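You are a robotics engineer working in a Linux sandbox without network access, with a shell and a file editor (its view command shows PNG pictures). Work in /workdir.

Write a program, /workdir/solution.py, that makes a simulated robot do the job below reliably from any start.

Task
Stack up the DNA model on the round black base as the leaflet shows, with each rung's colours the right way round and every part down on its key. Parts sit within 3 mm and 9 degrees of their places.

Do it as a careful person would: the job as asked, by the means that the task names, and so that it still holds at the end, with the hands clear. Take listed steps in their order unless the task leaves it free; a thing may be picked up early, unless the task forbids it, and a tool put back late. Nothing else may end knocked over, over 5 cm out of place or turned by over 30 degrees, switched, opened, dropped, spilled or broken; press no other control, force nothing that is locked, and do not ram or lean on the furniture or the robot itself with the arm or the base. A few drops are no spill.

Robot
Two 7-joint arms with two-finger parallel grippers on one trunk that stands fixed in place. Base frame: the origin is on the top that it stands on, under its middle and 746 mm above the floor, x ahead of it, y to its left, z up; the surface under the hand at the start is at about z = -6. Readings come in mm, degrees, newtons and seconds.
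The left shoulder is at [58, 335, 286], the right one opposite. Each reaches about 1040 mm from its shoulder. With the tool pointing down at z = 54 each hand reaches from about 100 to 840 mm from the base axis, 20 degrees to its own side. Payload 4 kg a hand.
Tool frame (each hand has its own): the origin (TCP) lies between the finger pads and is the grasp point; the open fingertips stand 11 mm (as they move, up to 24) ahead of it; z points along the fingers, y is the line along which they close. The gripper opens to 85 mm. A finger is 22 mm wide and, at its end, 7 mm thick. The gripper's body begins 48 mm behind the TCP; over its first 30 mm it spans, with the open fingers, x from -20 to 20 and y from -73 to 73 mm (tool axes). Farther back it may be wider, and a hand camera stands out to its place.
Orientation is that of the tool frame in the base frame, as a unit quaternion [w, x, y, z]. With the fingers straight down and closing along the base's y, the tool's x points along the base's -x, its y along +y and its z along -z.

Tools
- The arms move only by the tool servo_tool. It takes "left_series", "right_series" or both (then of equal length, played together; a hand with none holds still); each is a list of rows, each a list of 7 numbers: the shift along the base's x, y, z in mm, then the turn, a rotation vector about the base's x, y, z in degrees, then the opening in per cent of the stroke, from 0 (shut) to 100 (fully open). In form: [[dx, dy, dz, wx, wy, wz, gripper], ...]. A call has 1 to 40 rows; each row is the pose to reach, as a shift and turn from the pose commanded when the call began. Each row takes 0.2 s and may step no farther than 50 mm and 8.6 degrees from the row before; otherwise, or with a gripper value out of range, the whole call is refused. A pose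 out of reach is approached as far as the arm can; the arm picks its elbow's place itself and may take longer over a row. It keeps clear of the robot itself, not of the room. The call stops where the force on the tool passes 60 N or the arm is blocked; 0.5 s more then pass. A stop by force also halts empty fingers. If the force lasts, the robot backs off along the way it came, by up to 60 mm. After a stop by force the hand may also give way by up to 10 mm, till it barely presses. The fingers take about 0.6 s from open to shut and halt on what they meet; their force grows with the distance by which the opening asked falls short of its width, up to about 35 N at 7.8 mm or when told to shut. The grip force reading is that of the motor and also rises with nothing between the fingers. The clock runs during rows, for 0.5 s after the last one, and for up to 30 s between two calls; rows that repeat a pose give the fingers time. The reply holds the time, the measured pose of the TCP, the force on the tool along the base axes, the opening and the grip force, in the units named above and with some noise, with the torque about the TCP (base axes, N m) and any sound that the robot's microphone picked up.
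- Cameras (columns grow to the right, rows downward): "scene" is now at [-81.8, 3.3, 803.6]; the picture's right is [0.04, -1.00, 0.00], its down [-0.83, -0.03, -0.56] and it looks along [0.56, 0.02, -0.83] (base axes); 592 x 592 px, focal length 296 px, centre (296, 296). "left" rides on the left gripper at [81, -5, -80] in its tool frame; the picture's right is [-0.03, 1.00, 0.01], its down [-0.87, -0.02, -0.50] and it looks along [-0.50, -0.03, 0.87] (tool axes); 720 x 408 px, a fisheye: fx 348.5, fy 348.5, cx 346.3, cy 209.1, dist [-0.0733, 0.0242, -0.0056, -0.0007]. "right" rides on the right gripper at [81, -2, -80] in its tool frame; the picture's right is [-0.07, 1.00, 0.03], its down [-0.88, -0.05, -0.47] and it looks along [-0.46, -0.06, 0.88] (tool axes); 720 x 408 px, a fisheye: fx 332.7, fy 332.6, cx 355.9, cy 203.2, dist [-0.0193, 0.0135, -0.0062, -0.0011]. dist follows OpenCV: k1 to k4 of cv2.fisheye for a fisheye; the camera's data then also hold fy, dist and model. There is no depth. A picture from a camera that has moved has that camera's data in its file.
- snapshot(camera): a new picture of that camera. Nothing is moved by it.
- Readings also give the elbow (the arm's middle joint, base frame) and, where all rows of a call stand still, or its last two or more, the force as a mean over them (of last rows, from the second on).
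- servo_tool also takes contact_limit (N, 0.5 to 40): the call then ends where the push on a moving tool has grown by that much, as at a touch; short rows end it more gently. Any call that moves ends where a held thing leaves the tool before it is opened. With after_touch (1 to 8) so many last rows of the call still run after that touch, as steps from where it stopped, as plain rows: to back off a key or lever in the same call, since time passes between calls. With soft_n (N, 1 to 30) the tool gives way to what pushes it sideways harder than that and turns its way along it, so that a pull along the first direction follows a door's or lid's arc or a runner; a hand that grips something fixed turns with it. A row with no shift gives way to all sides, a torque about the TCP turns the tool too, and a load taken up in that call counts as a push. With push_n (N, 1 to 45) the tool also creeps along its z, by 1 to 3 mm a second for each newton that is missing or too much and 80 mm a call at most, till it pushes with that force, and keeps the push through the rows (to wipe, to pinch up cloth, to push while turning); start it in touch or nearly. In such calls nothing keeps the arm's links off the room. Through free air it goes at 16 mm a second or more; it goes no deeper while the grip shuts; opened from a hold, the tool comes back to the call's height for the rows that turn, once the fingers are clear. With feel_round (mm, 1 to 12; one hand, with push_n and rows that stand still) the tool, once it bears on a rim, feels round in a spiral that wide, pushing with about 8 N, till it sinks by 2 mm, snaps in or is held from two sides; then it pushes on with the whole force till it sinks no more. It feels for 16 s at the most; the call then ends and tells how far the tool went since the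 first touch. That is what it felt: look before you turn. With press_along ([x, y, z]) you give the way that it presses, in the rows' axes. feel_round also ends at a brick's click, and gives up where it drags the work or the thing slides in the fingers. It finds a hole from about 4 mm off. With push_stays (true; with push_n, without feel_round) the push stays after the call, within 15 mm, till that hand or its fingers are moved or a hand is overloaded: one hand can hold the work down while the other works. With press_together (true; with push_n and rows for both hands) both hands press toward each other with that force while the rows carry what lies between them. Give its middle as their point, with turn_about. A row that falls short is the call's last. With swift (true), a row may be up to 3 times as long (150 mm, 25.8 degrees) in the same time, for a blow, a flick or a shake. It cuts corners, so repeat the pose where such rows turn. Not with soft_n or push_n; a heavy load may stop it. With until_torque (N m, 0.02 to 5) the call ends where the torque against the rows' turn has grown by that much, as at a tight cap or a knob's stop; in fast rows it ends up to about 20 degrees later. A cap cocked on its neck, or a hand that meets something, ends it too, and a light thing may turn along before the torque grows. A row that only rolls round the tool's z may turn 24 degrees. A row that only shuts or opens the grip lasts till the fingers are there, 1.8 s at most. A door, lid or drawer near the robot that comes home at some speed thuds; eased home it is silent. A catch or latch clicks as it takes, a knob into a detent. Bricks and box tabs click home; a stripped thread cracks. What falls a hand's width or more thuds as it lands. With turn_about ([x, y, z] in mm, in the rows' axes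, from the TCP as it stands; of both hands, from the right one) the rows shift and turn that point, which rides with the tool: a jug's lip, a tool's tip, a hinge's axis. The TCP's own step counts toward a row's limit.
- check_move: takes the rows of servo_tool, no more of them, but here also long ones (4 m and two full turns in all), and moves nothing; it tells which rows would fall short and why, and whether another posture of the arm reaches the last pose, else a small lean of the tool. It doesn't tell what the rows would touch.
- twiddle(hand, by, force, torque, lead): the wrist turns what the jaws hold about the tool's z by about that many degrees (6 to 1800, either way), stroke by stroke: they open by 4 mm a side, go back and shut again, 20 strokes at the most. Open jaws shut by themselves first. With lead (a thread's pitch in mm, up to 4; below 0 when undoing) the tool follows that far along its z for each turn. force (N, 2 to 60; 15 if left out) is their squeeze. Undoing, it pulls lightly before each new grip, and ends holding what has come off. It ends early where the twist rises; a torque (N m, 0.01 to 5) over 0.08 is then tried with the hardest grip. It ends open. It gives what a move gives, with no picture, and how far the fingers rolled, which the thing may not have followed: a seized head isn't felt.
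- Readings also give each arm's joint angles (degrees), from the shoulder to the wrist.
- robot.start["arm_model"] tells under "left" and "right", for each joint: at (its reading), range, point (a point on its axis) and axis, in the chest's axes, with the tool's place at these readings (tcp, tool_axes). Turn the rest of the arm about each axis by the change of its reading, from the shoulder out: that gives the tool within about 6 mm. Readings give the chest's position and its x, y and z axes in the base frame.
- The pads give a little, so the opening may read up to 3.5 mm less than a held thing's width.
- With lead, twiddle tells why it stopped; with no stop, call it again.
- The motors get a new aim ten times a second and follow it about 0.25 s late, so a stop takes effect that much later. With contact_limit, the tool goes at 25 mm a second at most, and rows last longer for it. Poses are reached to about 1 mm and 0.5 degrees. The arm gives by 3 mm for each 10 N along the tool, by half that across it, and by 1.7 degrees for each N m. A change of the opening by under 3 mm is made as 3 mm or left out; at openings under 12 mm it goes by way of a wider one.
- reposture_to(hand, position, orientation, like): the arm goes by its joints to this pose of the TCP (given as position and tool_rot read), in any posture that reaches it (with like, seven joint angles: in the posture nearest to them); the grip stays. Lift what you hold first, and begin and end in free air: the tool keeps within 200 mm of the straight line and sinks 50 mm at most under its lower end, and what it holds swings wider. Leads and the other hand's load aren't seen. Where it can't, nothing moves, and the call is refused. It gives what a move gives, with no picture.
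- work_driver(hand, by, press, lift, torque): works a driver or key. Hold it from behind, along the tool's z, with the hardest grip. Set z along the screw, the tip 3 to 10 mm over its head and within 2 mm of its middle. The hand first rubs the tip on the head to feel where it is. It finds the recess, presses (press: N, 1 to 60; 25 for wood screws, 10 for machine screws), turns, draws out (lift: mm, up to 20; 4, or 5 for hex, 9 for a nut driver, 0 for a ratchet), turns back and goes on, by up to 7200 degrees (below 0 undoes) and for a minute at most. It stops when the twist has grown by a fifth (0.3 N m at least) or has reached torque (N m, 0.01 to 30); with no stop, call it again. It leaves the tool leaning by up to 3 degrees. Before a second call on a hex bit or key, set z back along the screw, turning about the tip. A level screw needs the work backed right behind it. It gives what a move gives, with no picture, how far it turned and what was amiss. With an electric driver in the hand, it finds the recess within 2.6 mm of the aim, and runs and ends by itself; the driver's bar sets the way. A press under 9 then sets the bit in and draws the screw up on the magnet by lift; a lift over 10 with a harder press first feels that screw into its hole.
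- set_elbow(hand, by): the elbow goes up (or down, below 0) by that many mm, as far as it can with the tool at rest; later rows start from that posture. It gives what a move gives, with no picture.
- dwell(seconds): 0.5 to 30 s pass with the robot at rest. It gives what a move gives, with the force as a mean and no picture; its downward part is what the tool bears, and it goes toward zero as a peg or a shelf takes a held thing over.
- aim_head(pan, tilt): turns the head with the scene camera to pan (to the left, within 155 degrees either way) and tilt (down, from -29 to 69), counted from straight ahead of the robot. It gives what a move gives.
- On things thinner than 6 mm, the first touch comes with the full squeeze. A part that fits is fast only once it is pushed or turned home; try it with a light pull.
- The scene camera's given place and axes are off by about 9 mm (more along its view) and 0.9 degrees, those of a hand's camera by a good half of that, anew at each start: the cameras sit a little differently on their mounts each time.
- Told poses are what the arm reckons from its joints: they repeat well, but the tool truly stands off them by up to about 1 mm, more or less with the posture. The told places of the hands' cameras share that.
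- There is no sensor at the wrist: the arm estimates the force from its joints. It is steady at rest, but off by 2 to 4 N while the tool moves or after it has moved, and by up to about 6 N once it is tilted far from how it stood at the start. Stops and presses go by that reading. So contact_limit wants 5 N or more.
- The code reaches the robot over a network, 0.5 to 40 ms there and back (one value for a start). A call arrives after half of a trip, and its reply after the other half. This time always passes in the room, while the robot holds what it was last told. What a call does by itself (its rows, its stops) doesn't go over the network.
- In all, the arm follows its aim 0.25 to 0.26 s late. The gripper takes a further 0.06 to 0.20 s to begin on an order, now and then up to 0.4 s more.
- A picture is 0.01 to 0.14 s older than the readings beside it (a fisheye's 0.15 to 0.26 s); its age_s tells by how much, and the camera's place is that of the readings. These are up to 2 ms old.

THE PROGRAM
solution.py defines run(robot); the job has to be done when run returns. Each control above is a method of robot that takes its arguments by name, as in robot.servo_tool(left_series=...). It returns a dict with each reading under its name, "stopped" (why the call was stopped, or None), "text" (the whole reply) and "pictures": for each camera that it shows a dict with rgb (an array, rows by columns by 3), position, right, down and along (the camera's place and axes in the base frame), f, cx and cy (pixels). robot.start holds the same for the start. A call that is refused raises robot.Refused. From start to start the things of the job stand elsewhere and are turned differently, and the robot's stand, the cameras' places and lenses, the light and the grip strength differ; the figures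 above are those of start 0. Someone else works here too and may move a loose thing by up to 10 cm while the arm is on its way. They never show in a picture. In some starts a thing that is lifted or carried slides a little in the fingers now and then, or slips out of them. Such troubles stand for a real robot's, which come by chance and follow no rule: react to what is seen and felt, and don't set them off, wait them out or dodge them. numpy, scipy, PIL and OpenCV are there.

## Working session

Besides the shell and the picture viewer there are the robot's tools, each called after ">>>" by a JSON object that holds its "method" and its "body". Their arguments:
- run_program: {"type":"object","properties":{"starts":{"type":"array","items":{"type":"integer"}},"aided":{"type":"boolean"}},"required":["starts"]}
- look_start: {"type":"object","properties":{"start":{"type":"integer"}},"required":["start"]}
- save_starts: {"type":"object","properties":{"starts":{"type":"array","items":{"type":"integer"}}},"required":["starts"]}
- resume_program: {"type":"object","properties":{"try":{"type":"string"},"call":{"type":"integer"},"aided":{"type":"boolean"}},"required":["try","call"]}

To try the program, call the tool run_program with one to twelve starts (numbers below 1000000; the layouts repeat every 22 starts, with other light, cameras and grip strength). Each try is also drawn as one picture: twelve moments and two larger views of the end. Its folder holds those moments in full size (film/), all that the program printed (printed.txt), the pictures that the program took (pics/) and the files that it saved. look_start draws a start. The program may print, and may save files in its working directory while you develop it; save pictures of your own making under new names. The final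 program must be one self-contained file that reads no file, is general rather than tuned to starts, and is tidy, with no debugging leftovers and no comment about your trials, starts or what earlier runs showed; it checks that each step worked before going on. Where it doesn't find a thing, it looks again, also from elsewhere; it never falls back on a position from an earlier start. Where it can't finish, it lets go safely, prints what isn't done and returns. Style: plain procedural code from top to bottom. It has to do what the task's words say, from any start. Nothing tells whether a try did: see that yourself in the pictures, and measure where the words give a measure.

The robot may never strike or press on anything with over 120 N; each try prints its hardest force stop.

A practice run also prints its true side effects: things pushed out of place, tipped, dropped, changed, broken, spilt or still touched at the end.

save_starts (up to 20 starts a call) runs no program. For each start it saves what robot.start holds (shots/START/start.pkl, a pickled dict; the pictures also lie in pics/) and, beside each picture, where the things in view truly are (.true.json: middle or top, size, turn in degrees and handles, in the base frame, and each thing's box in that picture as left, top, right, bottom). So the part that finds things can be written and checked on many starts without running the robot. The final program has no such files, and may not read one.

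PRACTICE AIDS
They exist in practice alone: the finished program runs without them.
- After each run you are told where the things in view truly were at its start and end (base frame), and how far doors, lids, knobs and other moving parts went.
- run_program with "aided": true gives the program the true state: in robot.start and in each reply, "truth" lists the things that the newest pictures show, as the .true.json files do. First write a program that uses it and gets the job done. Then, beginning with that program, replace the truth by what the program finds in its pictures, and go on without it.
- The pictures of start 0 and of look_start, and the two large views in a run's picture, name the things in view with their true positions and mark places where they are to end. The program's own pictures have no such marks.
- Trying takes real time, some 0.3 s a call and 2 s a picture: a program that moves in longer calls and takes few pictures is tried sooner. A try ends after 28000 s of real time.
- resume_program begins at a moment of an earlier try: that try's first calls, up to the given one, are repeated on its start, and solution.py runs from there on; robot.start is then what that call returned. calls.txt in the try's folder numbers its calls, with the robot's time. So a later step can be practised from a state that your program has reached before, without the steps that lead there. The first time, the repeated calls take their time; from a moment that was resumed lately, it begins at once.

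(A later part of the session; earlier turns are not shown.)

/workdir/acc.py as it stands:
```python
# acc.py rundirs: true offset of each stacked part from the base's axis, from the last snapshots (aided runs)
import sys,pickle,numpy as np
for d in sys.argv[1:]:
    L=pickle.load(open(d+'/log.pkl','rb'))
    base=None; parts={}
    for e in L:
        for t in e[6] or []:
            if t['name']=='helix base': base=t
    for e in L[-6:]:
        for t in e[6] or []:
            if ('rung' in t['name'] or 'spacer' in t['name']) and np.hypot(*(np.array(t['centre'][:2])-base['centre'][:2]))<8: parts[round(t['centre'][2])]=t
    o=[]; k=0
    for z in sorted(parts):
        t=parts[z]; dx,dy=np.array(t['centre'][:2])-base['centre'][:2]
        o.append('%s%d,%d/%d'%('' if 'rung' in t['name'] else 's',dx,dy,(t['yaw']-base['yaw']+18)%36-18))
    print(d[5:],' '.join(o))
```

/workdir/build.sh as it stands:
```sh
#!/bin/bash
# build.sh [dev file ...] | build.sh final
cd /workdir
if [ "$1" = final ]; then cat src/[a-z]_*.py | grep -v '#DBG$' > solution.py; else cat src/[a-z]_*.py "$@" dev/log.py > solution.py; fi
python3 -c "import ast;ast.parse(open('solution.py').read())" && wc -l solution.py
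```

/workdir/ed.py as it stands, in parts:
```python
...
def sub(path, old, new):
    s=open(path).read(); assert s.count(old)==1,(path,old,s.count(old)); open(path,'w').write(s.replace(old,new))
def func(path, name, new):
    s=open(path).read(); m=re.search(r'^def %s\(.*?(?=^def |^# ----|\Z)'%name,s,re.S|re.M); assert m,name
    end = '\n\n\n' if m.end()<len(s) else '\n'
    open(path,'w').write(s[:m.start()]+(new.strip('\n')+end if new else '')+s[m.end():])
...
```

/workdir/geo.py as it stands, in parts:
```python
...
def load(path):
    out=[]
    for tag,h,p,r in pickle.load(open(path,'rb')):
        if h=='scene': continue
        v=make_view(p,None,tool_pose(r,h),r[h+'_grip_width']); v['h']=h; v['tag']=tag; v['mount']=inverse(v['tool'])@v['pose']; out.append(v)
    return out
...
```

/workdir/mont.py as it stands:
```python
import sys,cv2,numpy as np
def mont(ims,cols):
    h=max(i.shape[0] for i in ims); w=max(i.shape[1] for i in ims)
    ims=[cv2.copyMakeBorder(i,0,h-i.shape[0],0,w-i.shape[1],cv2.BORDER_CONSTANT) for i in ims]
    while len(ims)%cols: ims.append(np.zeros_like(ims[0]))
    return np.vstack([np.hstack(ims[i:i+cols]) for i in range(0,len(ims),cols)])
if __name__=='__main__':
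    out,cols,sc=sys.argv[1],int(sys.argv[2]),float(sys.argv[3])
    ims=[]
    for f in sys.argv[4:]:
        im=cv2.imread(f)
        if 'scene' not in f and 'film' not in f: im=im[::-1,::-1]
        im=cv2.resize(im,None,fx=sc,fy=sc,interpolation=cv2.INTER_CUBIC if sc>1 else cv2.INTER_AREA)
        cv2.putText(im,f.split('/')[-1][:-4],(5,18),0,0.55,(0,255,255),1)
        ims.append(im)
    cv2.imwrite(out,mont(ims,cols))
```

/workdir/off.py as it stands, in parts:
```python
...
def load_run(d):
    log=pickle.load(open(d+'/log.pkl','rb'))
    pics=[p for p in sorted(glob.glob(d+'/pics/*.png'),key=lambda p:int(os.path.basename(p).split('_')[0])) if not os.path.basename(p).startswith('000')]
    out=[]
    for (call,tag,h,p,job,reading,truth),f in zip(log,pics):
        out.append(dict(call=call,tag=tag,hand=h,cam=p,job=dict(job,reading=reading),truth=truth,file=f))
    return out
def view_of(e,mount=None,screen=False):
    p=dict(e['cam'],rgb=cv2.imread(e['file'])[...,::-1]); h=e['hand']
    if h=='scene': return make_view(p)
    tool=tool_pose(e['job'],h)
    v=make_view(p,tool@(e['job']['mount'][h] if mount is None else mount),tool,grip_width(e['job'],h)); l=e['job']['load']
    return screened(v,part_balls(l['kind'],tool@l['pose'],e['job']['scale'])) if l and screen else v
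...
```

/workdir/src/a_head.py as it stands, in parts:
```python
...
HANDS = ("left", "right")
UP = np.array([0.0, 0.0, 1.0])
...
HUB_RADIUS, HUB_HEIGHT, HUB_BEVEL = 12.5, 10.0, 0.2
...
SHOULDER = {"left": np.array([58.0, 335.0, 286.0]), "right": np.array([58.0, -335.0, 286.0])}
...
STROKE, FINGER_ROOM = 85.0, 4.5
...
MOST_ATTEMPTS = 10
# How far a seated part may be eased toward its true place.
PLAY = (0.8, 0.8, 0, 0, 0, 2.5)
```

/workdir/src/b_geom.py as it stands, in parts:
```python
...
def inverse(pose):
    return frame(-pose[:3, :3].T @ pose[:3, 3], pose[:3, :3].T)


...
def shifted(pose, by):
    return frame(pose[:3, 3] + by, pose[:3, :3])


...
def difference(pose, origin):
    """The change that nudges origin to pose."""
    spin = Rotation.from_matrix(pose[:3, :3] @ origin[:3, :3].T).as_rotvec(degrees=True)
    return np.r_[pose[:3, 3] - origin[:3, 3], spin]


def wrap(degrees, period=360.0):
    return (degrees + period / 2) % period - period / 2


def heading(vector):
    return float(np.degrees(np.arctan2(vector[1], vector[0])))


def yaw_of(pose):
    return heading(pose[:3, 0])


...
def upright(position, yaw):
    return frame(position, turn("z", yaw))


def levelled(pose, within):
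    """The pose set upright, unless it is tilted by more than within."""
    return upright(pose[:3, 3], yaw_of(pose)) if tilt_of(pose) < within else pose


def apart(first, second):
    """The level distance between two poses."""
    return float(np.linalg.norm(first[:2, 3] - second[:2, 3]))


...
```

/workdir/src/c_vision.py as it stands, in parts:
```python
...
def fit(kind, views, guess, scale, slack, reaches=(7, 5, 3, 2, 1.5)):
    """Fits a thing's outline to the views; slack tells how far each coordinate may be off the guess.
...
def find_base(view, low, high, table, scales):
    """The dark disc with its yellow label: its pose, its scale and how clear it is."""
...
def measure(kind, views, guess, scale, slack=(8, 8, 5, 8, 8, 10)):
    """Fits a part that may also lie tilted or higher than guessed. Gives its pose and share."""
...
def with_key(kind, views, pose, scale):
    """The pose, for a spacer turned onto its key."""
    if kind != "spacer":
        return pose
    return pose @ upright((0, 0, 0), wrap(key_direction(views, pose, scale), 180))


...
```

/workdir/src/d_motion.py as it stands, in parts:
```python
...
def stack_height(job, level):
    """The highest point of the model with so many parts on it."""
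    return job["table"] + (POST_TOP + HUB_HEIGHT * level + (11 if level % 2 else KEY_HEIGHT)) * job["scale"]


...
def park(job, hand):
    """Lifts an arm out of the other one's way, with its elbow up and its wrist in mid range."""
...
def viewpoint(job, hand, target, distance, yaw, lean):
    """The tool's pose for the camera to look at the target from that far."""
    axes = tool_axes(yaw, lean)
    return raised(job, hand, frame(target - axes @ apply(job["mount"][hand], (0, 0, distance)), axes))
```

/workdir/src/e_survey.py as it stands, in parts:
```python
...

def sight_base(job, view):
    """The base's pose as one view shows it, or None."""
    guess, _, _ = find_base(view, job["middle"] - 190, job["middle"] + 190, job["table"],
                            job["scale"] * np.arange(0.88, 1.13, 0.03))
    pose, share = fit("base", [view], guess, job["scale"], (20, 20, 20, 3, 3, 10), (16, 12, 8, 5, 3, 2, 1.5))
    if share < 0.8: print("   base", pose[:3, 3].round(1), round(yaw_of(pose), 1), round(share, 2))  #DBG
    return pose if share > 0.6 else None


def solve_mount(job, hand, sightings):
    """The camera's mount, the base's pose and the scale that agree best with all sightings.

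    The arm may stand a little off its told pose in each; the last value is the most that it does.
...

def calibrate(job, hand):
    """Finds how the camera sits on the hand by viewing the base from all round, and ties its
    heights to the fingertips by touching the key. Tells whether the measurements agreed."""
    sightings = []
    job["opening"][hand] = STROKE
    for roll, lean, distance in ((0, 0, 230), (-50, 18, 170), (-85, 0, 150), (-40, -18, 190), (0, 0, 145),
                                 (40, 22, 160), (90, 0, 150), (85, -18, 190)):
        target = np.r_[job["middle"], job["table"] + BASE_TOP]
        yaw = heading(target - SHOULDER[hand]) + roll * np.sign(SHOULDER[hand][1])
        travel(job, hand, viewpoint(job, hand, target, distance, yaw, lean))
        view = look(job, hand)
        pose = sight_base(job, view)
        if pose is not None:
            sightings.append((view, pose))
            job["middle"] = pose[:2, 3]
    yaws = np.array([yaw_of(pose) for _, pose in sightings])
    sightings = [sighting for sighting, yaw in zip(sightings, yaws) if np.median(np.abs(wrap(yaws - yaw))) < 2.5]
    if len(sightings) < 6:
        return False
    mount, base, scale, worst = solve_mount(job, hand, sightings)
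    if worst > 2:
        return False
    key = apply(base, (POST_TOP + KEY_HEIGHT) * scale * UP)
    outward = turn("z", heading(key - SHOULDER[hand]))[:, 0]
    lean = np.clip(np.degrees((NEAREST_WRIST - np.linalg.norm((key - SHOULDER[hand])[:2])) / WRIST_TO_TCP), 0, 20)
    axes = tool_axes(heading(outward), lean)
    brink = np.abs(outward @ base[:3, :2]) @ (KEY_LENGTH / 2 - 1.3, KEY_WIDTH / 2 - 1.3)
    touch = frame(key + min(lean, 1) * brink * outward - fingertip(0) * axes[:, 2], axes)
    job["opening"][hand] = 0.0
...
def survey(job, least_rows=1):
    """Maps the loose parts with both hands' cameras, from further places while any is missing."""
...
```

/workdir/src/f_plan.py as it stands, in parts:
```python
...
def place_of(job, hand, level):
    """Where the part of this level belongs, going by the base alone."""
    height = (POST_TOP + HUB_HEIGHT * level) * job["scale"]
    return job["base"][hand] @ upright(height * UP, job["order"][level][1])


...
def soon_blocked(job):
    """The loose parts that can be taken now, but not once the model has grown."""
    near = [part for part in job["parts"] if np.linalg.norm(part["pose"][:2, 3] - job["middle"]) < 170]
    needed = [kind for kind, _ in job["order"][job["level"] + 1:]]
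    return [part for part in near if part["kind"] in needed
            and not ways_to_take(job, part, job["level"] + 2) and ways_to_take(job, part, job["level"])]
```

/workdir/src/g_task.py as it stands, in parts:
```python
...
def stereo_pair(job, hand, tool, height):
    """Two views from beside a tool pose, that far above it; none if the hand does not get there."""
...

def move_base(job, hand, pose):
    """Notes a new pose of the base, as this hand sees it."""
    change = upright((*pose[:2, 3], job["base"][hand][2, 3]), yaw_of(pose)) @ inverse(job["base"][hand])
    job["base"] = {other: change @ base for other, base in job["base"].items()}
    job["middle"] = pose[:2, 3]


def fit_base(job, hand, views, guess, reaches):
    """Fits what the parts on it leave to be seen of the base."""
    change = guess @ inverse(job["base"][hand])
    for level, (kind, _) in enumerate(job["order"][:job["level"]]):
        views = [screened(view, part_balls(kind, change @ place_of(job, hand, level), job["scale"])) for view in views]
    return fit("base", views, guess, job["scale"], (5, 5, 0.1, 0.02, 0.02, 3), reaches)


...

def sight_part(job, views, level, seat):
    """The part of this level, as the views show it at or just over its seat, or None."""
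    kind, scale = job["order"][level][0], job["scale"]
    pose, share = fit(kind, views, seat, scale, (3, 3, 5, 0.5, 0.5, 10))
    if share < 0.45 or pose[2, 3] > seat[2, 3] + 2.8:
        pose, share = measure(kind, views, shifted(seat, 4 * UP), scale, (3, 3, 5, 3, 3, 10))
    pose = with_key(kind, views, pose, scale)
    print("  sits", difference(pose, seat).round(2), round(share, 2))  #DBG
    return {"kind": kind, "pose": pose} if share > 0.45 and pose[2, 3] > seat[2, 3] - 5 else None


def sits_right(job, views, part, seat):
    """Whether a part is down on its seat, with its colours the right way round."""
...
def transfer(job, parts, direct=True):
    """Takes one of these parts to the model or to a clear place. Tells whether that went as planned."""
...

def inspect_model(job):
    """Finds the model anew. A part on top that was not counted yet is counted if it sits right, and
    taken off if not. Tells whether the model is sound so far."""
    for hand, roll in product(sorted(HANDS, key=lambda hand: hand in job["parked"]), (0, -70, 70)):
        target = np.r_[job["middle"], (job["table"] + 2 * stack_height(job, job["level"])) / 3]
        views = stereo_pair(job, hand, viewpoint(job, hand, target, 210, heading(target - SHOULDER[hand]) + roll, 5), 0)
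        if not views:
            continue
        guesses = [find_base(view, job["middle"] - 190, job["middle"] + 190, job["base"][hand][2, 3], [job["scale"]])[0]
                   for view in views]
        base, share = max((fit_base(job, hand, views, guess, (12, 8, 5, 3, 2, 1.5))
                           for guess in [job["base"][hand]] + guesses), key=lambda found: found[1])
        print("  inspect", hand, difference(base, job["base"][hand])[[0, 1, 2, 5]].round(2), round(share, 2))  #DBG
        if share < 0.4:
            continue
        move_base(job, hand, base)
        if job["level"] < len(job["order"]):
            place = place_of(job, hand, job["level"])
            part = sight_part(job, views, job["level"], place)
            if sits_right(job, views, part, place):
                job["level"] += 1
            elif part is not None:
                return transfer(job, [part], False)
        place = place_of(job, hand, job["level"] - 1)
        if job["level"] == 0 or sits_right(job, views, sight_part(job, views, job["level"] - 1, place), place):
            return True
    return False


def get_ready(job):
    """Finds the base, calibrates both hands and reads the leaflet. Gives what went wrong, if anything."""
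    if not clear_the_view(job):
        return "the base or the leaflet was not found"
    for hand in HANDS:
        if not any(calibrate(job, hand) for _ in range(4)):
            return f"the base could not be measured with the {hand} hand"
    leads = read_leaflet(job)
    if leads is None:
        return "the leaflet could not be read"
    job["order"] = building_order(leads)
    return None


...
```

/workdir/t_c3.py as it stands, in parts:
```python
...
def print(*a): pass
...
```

View /workdir/v/a.png

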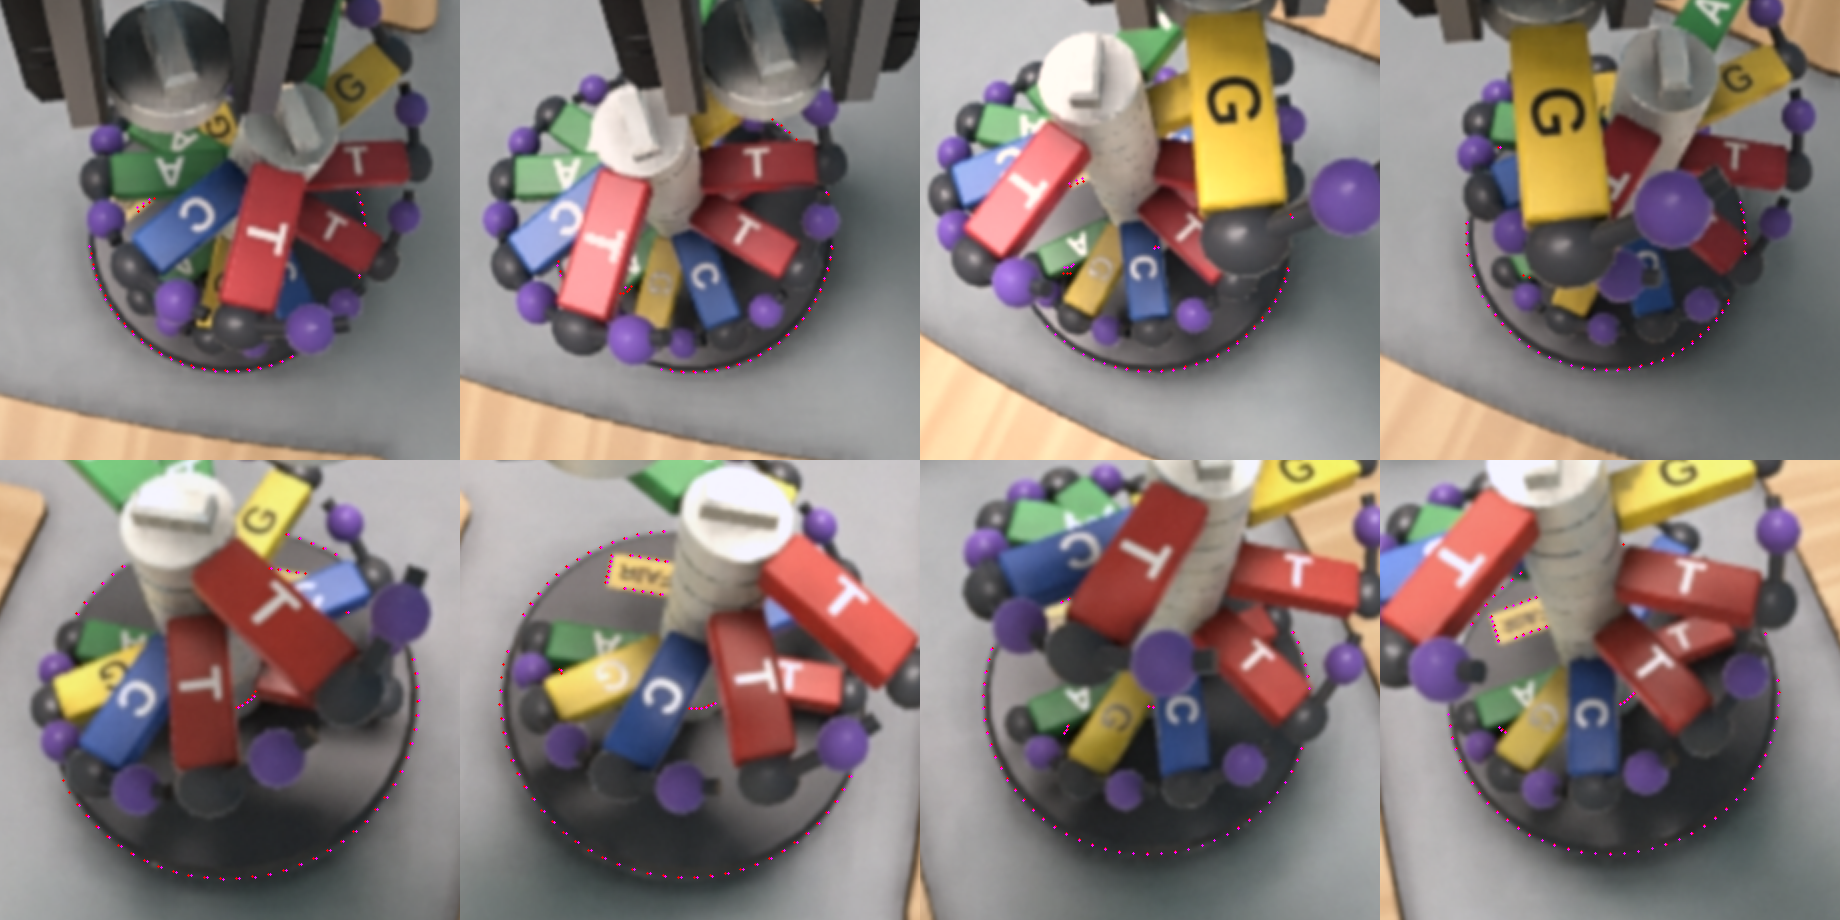

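```bash
cd /workdir && cat > t_b.py <<'E'
import sys,pickle,re,glob,numpy as np
res={g:[] for g in (0,.15,.3,.5,1)}; lev=[]; yw=[]
for d in sorted(glob.glob('runs/01[23]_*')):
    L={e[0]:e for e in pickle.load(open(d+'/log.pkl','rb'))}
    c=[e for e in L.values() if len(e[4]['base'])==2]
    if not c: continue
    cal=c[0][4]['base']; tb=[t for e in L.values() for t in e[6] or [] if t['name']=='helix base'][0]
    off={g:np.zeros(2) for g in res}; B=None
    for l in open(d+'/out.txt'):
        w=l.split()
        if len(w)<3 or w[1] not in('base','top') or int(w[0][1:]) not in L: continue
        e=L[int(w[0][1:])]
        if 'put_on_model' not in e[1]: continue
        x=np.array(re.search(r'\[(.*)\]',l).group(1).split(),float); h=e[2]; s=float(w[-1])
        yaw=lambda b:np.degrees(np.arctan2(b[1,0],b[0,0]))
        if w[1]=='base': B=e[4]['base'][h][:2,3]+x[:2]*(s>.4)-cal[h][:2,3]; Y=yaw(e[4]['base'][h])+x[3]*(s>.4)-yaw(cal[h]); continue
        T=B+x[:2]
        st=[t for t in e[6] if ('rung' in t['name'] or 'spacer' in t['name']) and np.hypot(*(np.array(t['centre'][:2])-tb['centre'][:2]))<6]
        for g in res: off[g]+=g*(B-off[g])
        if not st or s<.4: continue
        top=max(st,key=lambda t:t['foot_top_z'][0]); true=np.array(top['centre'][:2])-tb['centre'][:2]
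        for g in res: res[g].append(T-off[g]-true)
        lev.append(e[4]['level']); yw.append((w[2]=='spacer',x[3]+Y-((top['yaw']-tb['yaw']+18)%36-18),Y))
lev=np.array(lev); yw=np.array(yw)
for g,r in res.items():
    r=np.linalg.norm(r,axis=1); print(g,[(np.sqrt(np.mean(r[m]**2)).round(2),r[m].max().round(1)) for m in (lev<5,(lev>=5)&(lev<10),lev>=10)])
for k in (0,1): m=yw[:,0]==k; print(k,yw[m,1].mean().round(2),yw[m,1].std().round(2),np.abs(yw[m,1]).max().round(1))
print(np.sort(np.abs(yw[:,2]))[-10:])
E
python3 t_b.py
```

```text
0 [(np.float64(0.62), np.float64(1.2)), (np.float64(0.7), np.float64(1.4)), (np.float64(0.84), np.float64(1.8))]
0.15 [(np.float64(0.65), np.float64(1.4)), (np.float64(0.71), np.float64(1.4)), (np.float64(0.86), np.float64(2.0))]
0.3 [(np.float64(0.67), np.float64(1.6)), (np.float64(0.71), np.float64(1.5)), (np.float64(0.84), np.float64(1.9))]
0.5 [(np.float64(0.7), np.float64(1.7)), (np.float64(0.69), np.float64(1.5)), (np.float64(0.8), np.float64(1.8))]
1 [(np.float64(0.72), np.float64(1.9)), (np.float64(0.67), np.float64(1.6)), (np.float64(0.77), np.float64(1.7))]
0 -0.28 0.47 1.3
1 -0.07 1.0 3.3
[2.21503704 2.23847148 2.24619172 2.31217542 2.32135633 2.35454329
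 2.95337537 3.17752772 4.705626   5.19540813]
```

```bash
cd /workdir && cat > t_ph.py <<'E'
from off import *
import sys,off
off.print=lambda *a:None
R={}
for d in sys.argv[1:]:
    L=load_run(d)
    for a,b in zip(L,L[1:]):
        if 'put_on_model' in a['tag'] and 'put_on_model' in b['tag'] and a['job']['load'] is None and b['job']['load'] is None and a['job']['level']==b['job']['level']:
            job=b['job']; h=b['hand']; V=[view_of(a),view_of(b)]; n=job['level']
            for lv in (n,n+1):
                if lv>14: continue
                kind=job['order'][lv][0]; seat=place_of(job,h,lv)
                p,s=fit(kind,V,seat,job['scale'],(3,3,5,.5,.5,10))
                p2,s2=fit('spacer',V,shifted(seat,-10*job['scale']*UP),job['scale'],(3,3,1,.5,.5,10))
                R.setdefault((kind=='spacer',lv==n),[]).append((s,s-s2,sight_part(job,V,lv,seat) is not None))
for k,r in R.items():
    r=np.array(r); print('spacer' if k[0] else 'rung','real' if k[1] else 'phantom',len(r),np.percentile(r[:,0],(0,5,50,95,100)).round(2),np.percentile(r[:,1],(0,5,50,95,100)).round(2),r[:,2].sum())
E
(python3 t_ph.py runs/013_start{3,11,19,2,4} > v/o1.txt &  python3 t_ph.py runs/013_start{6,7,12,13,16} > v/o2.txt; wait); cat v/o1.txt v/o2.txt
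```

```text
rung real 40 [0.68 0.69 0.8  0.89 0.92] [0.27 0.33 0.51 0.62 0.67] 40.0
spacer phantom 35 [0.31 0.34 0.38 0.46 0.49] [-0.45 -0.44 -0.33 -0.22 -0.12] 5.0
spacer real 35 [0.49 0.56 0.75 0.83 0.89] [0.11 0.21 0.33 0.51 0.53] 35.0
rung phantom 35 [0.16 0.17 0.21 0.32 0.44] [-0.67 -0.66 -0.52 -0.34 -0.29] 0.0
rung real 40 [0.64 0.73 0.82 0.89 0.89] [0.32 0.4  0.52 0.63 0.68] 40.0
spacer phantom 35 [0.28 0.36 0.41 0.46 0.48] [-0.44 -0.39 -0.33 -0.23 -0.21] 5.0
spacer real 35 [0.54 0.6  0.75 0.84 0.87] [0.21 0.22 0.37 0.56 0.63] 35.0
rung phantom 35 [0.15 0.16 0.22 0.28 0.36] [-0.67 -0.64 -0.54 -0.38 -0.3 ] 0.0
```

```bash
cd /workdir && rm -rf src_bak_013 && cp -r src src_bak_013 && cat ed.py && python3 - <<'E'
from ed import *
func(E,'sight_base','''def sight_base(job, view):
    """The base's pose as one view shows it, or None. Its rim has several edges, so several depths are tried."""
    guess, _, _ = find_base(view, job["middle"] - 190, job["middle"] + 190, job["table"],
                            job["scale"] * np.arange(0.88, 1.13, 0.03))
    rough, _ = fit("base", [view], guess, job["scale"], (20, 20, 20, 3, 3, 10), (16, 12, 8, 5, 3, 2, 1.5))
    ray = rough[:3, 3] - view["pose"][:3, 3]
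    pose, share = max((fit("base", [view], shifted(levelled(rough, 90), stretch * ray), job["scale"],
                           (20, 20, 20, 1, 1, 10), (3, 2, 1.5, 1.5)) for stretch in np.linspace(-0.04, 0.04, 5)),
                      key=lambda found: found[1])
    if share < 0.78: print("   base", pose[:3, 3].round(1), round(yaw_of(pose), 1), round(share, 2))  #DBG
    return pose if share > 0.65 else None
''')
sub(E,'def calibrate(job, hand):','def calibrate(job, hand, offset):')
sub(E,'''    sightings = []
    job["opening"][hand] = STROKE
    for roll, lean, distance in ((0, 0, 230), (-50, 18, 170), (-85, 0, 150), (-40, -18, 190), (0, 0, 145),
                                 (40, 22, 160), (90, 0, 150), (85, -18, 190)):''','''    sightings = []
    job["opening"][hand] = STROKE
    park(job, hand)
    for roll, lean, distance in ((0, 0, 230), (-50, 18, 170), (-85, 0, 150), (-40, -18, 190), (0, 0, 145),
                                 (40, 22, 160), (90, 0, 150), (85, -18, 190), (40, -5, 240)):''')
sub(E,'''+ roll * np.sign(SHOULDER[hand][1])
        travel''','''+ (roll + offset) * np.sign(SHOULDER[hand][1])
        travel''')
sub(E,'if len(sightings) < 6:','if len(sightings) < 7:')
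sub(E,'if worst > 2:','if worst > 1.7:')
sub(G,'any(calibrate(job, hand) for _ in range(4))','any(calibrate(job, hand, offset) for offset in (0, 20, -20, 10))')
func(G,'move_base','''def move_base(job, hand, pose):
    """Notes where this hand sees the base. A slight difference is taken as partly the view's own error,
    and a slight turn wholly so, since the parts hide the marks that show it."""
    old = job["base"][hand]
    place, yaw = pose[:2, 3], yaw_of(pose)
    if apart(pose, old) < 3.5 and abs(wrap(yaw - yaw_of(old))) < 8:
        place, yaw = (place + old[:2, 3]) / 2, yaw_of(old)
    change = upright((*place, old[2, 3]), yaw) @ inverse(old)
    job["base"] = {other: change @ base for other, base in job["base"].items()}
    job["middle"] = place
''')
sub(A,'PLAY = (0.8, 0.8, 0, 0, 0, 2.5)','PLAY = (1.1, 1.1, 0, 0, 0, 2.5)')
func(G,'sight_part','''def sight_part(job, views, level, seat):
    """The part of this level, as the views show it at or just over its seat; None if the hub there is bare."""
    kind, scale = job["order"][level][0], job["scale"]
    _, bare = fit("spacer", views, shifted(seat, -HUB_HEIGHT * scale * UP), scale, (3, 3, 1, 0.5, 0.5, 10))
    pose, share = fit(kind, views, seat, scale, (3, 3, 5, 0.5, 0.5, 10))
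    if share < 0.45 or pose[2, 3] > seat[2, 3] + 2.8:
        pose, share = measure(kind, views, shifted(seat, 4 * UP), scale, (3, 3, 5, 3, 3, 10))
    pose = with_key(kind, views, pose, scale)
    print("  sits", difference(pose, seat).round(2), round(bare, 2), round(share, 2))  #DBG
    return {"kind": kind, "pose": pose} if share > max(bare, 0.38) and pose[2, 3] > seat[2, 3] - 5 else None
''')
func(G,'inspect_model','''def find_model(job, hand, roll):
    """Looks at the model from one side and notes where its base stands. Gives the views, if they show it."""
    target = np.r_[job["middle"], (job["table"] + 2 * stack_height(job, job["level"])) / 3]
    views = stereo_pair(job, hand, viewpoint(job, hand, target, 210, heading(target - SHOULDER[hand]) + roll, 5), 0)
    if not views:
        return []
    base, share = fit_base(job, hand, views, job["base"][hand], (6, 4, 2.5, 1.5))
    for view in views if share < 0.5 else []:
        guess, _, _ = find_base(view, job["middle"] - 190, job["middle"] + 190, base[2, 3], [job["scale"]])
        moved, clarity = fit_base(job, hand, views, guess, (12, 8, 5, 3, 2, 1.5))
        if clarity > share + 0.1 and apart(moved, job["base"][hand]) > 3.5:
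            base, share = moved, clarity
    print("  inspect", hand, difference(base, job["base"][hand])[[0, 1, 2, 5]].round(2), round(share, 2))  #DBG
    if share < 0.4:
        return []
    move_base(job, hand, base)
    return views


def top_part(job, hand, views):
    """The level of the highest part that the views show on the model, and that part."""
    for level in reversed(range(min(job["level"] + 1, len(job["order"])))):
        part = sight_part(job, views, level, place_of(job, hand, level))
        if part is not None:
            return level, part
    return -1, None


def inspect_model(job):
    """Counts the parts on the model anew, believing a surprise only once two sides show it.

    Tells whether the model is sound, and gives the top part if that does not sit right.
    """
    verdicts = [(job["level"] - 1, True)]
    for hand, roll in product(sorted(HANDS, key=lambda hand: hand in job["parked"]), (0, -70, 70)):
        views = find_model(job, hand, roll)
        if not views:
            continue
        level, part = top_part(job, hand, views)
        sound = part is None or sits_right(job, views, part, place_of(job, hand, level))
        if (level, sound) in verdicts:
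            job["level"] = level + 1 if sound else level
            return sound, None if sound else part
        print("  VERDICT", level, sound)  #DBG
        verdicts.append((level, sound))
    return False, None
''')
func(G,'build','''def recover(job, least_rows):
    """After a setback: takes off a part that sits wrongly, and maps the loose parts again."""
    _, misfit = inspect_model(job)
    if misfit is not None:
        transfer(job, [misfit], False)
    survey(job, least_rows)


def build(job):
    """Stacks the parts and checks the whole. Gives what went wrong, if anything."""
    survey(job)
    attempts = [0] * len(job["order"])
    for mending in range(3):
        if mending:
            recover(job, 1)
        while job["level"] < len(job["order"]):
            level, kind = job["level"], job["order"][job["level"]][0]
            print("LEVEL", job["level"], kind, job["reading"]["time_s"])  #DBG
            attempts[level] += 1
            if attempts[level] > MOST_ATTEMPTS:
                return "the next part could not be found, taken or seated"
            urgent = [part for part in soon_blocked(job) if part["kind"] != kind and attempts[level] < 4]
            if not transfer(job, urgent or [part for part in job["parts"] if part["kind"] == kind], not urgent):
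                recover(job, attempts[level] // 2)
        if inspect_model(job)[0] and job["level"] == len(job["order"]):
            return None
    return "the finished model is not seen to stand as it should"
''')
E
./build.sh
```

```text
import re
def sub(path, old, new):
    s=open(path).read(); assert s.count(old)==1,(path,old,s.count(old)); open(path,'w').write(s.replace(old,new))
def func(path, name, new):
    s=open(path).read(); m=re.search(r'^def %s\(.*?(?=^def |^# ----|\Z)'%name,s,re.S|re.M); assert m,name
    end = '\n\n\n' if m.end()<len(s) else '\n'
    open(path,'w').write(s[:m.start()]+(new.strip('\n')+end if new else '')+s[m.end():])
A,B,C,D,E,F,G=['src/'+n+'.py' for n in 'a_head b_geom c_vision d_motion e_survey f_plan g_task'.split()]
1753 solution.py
```

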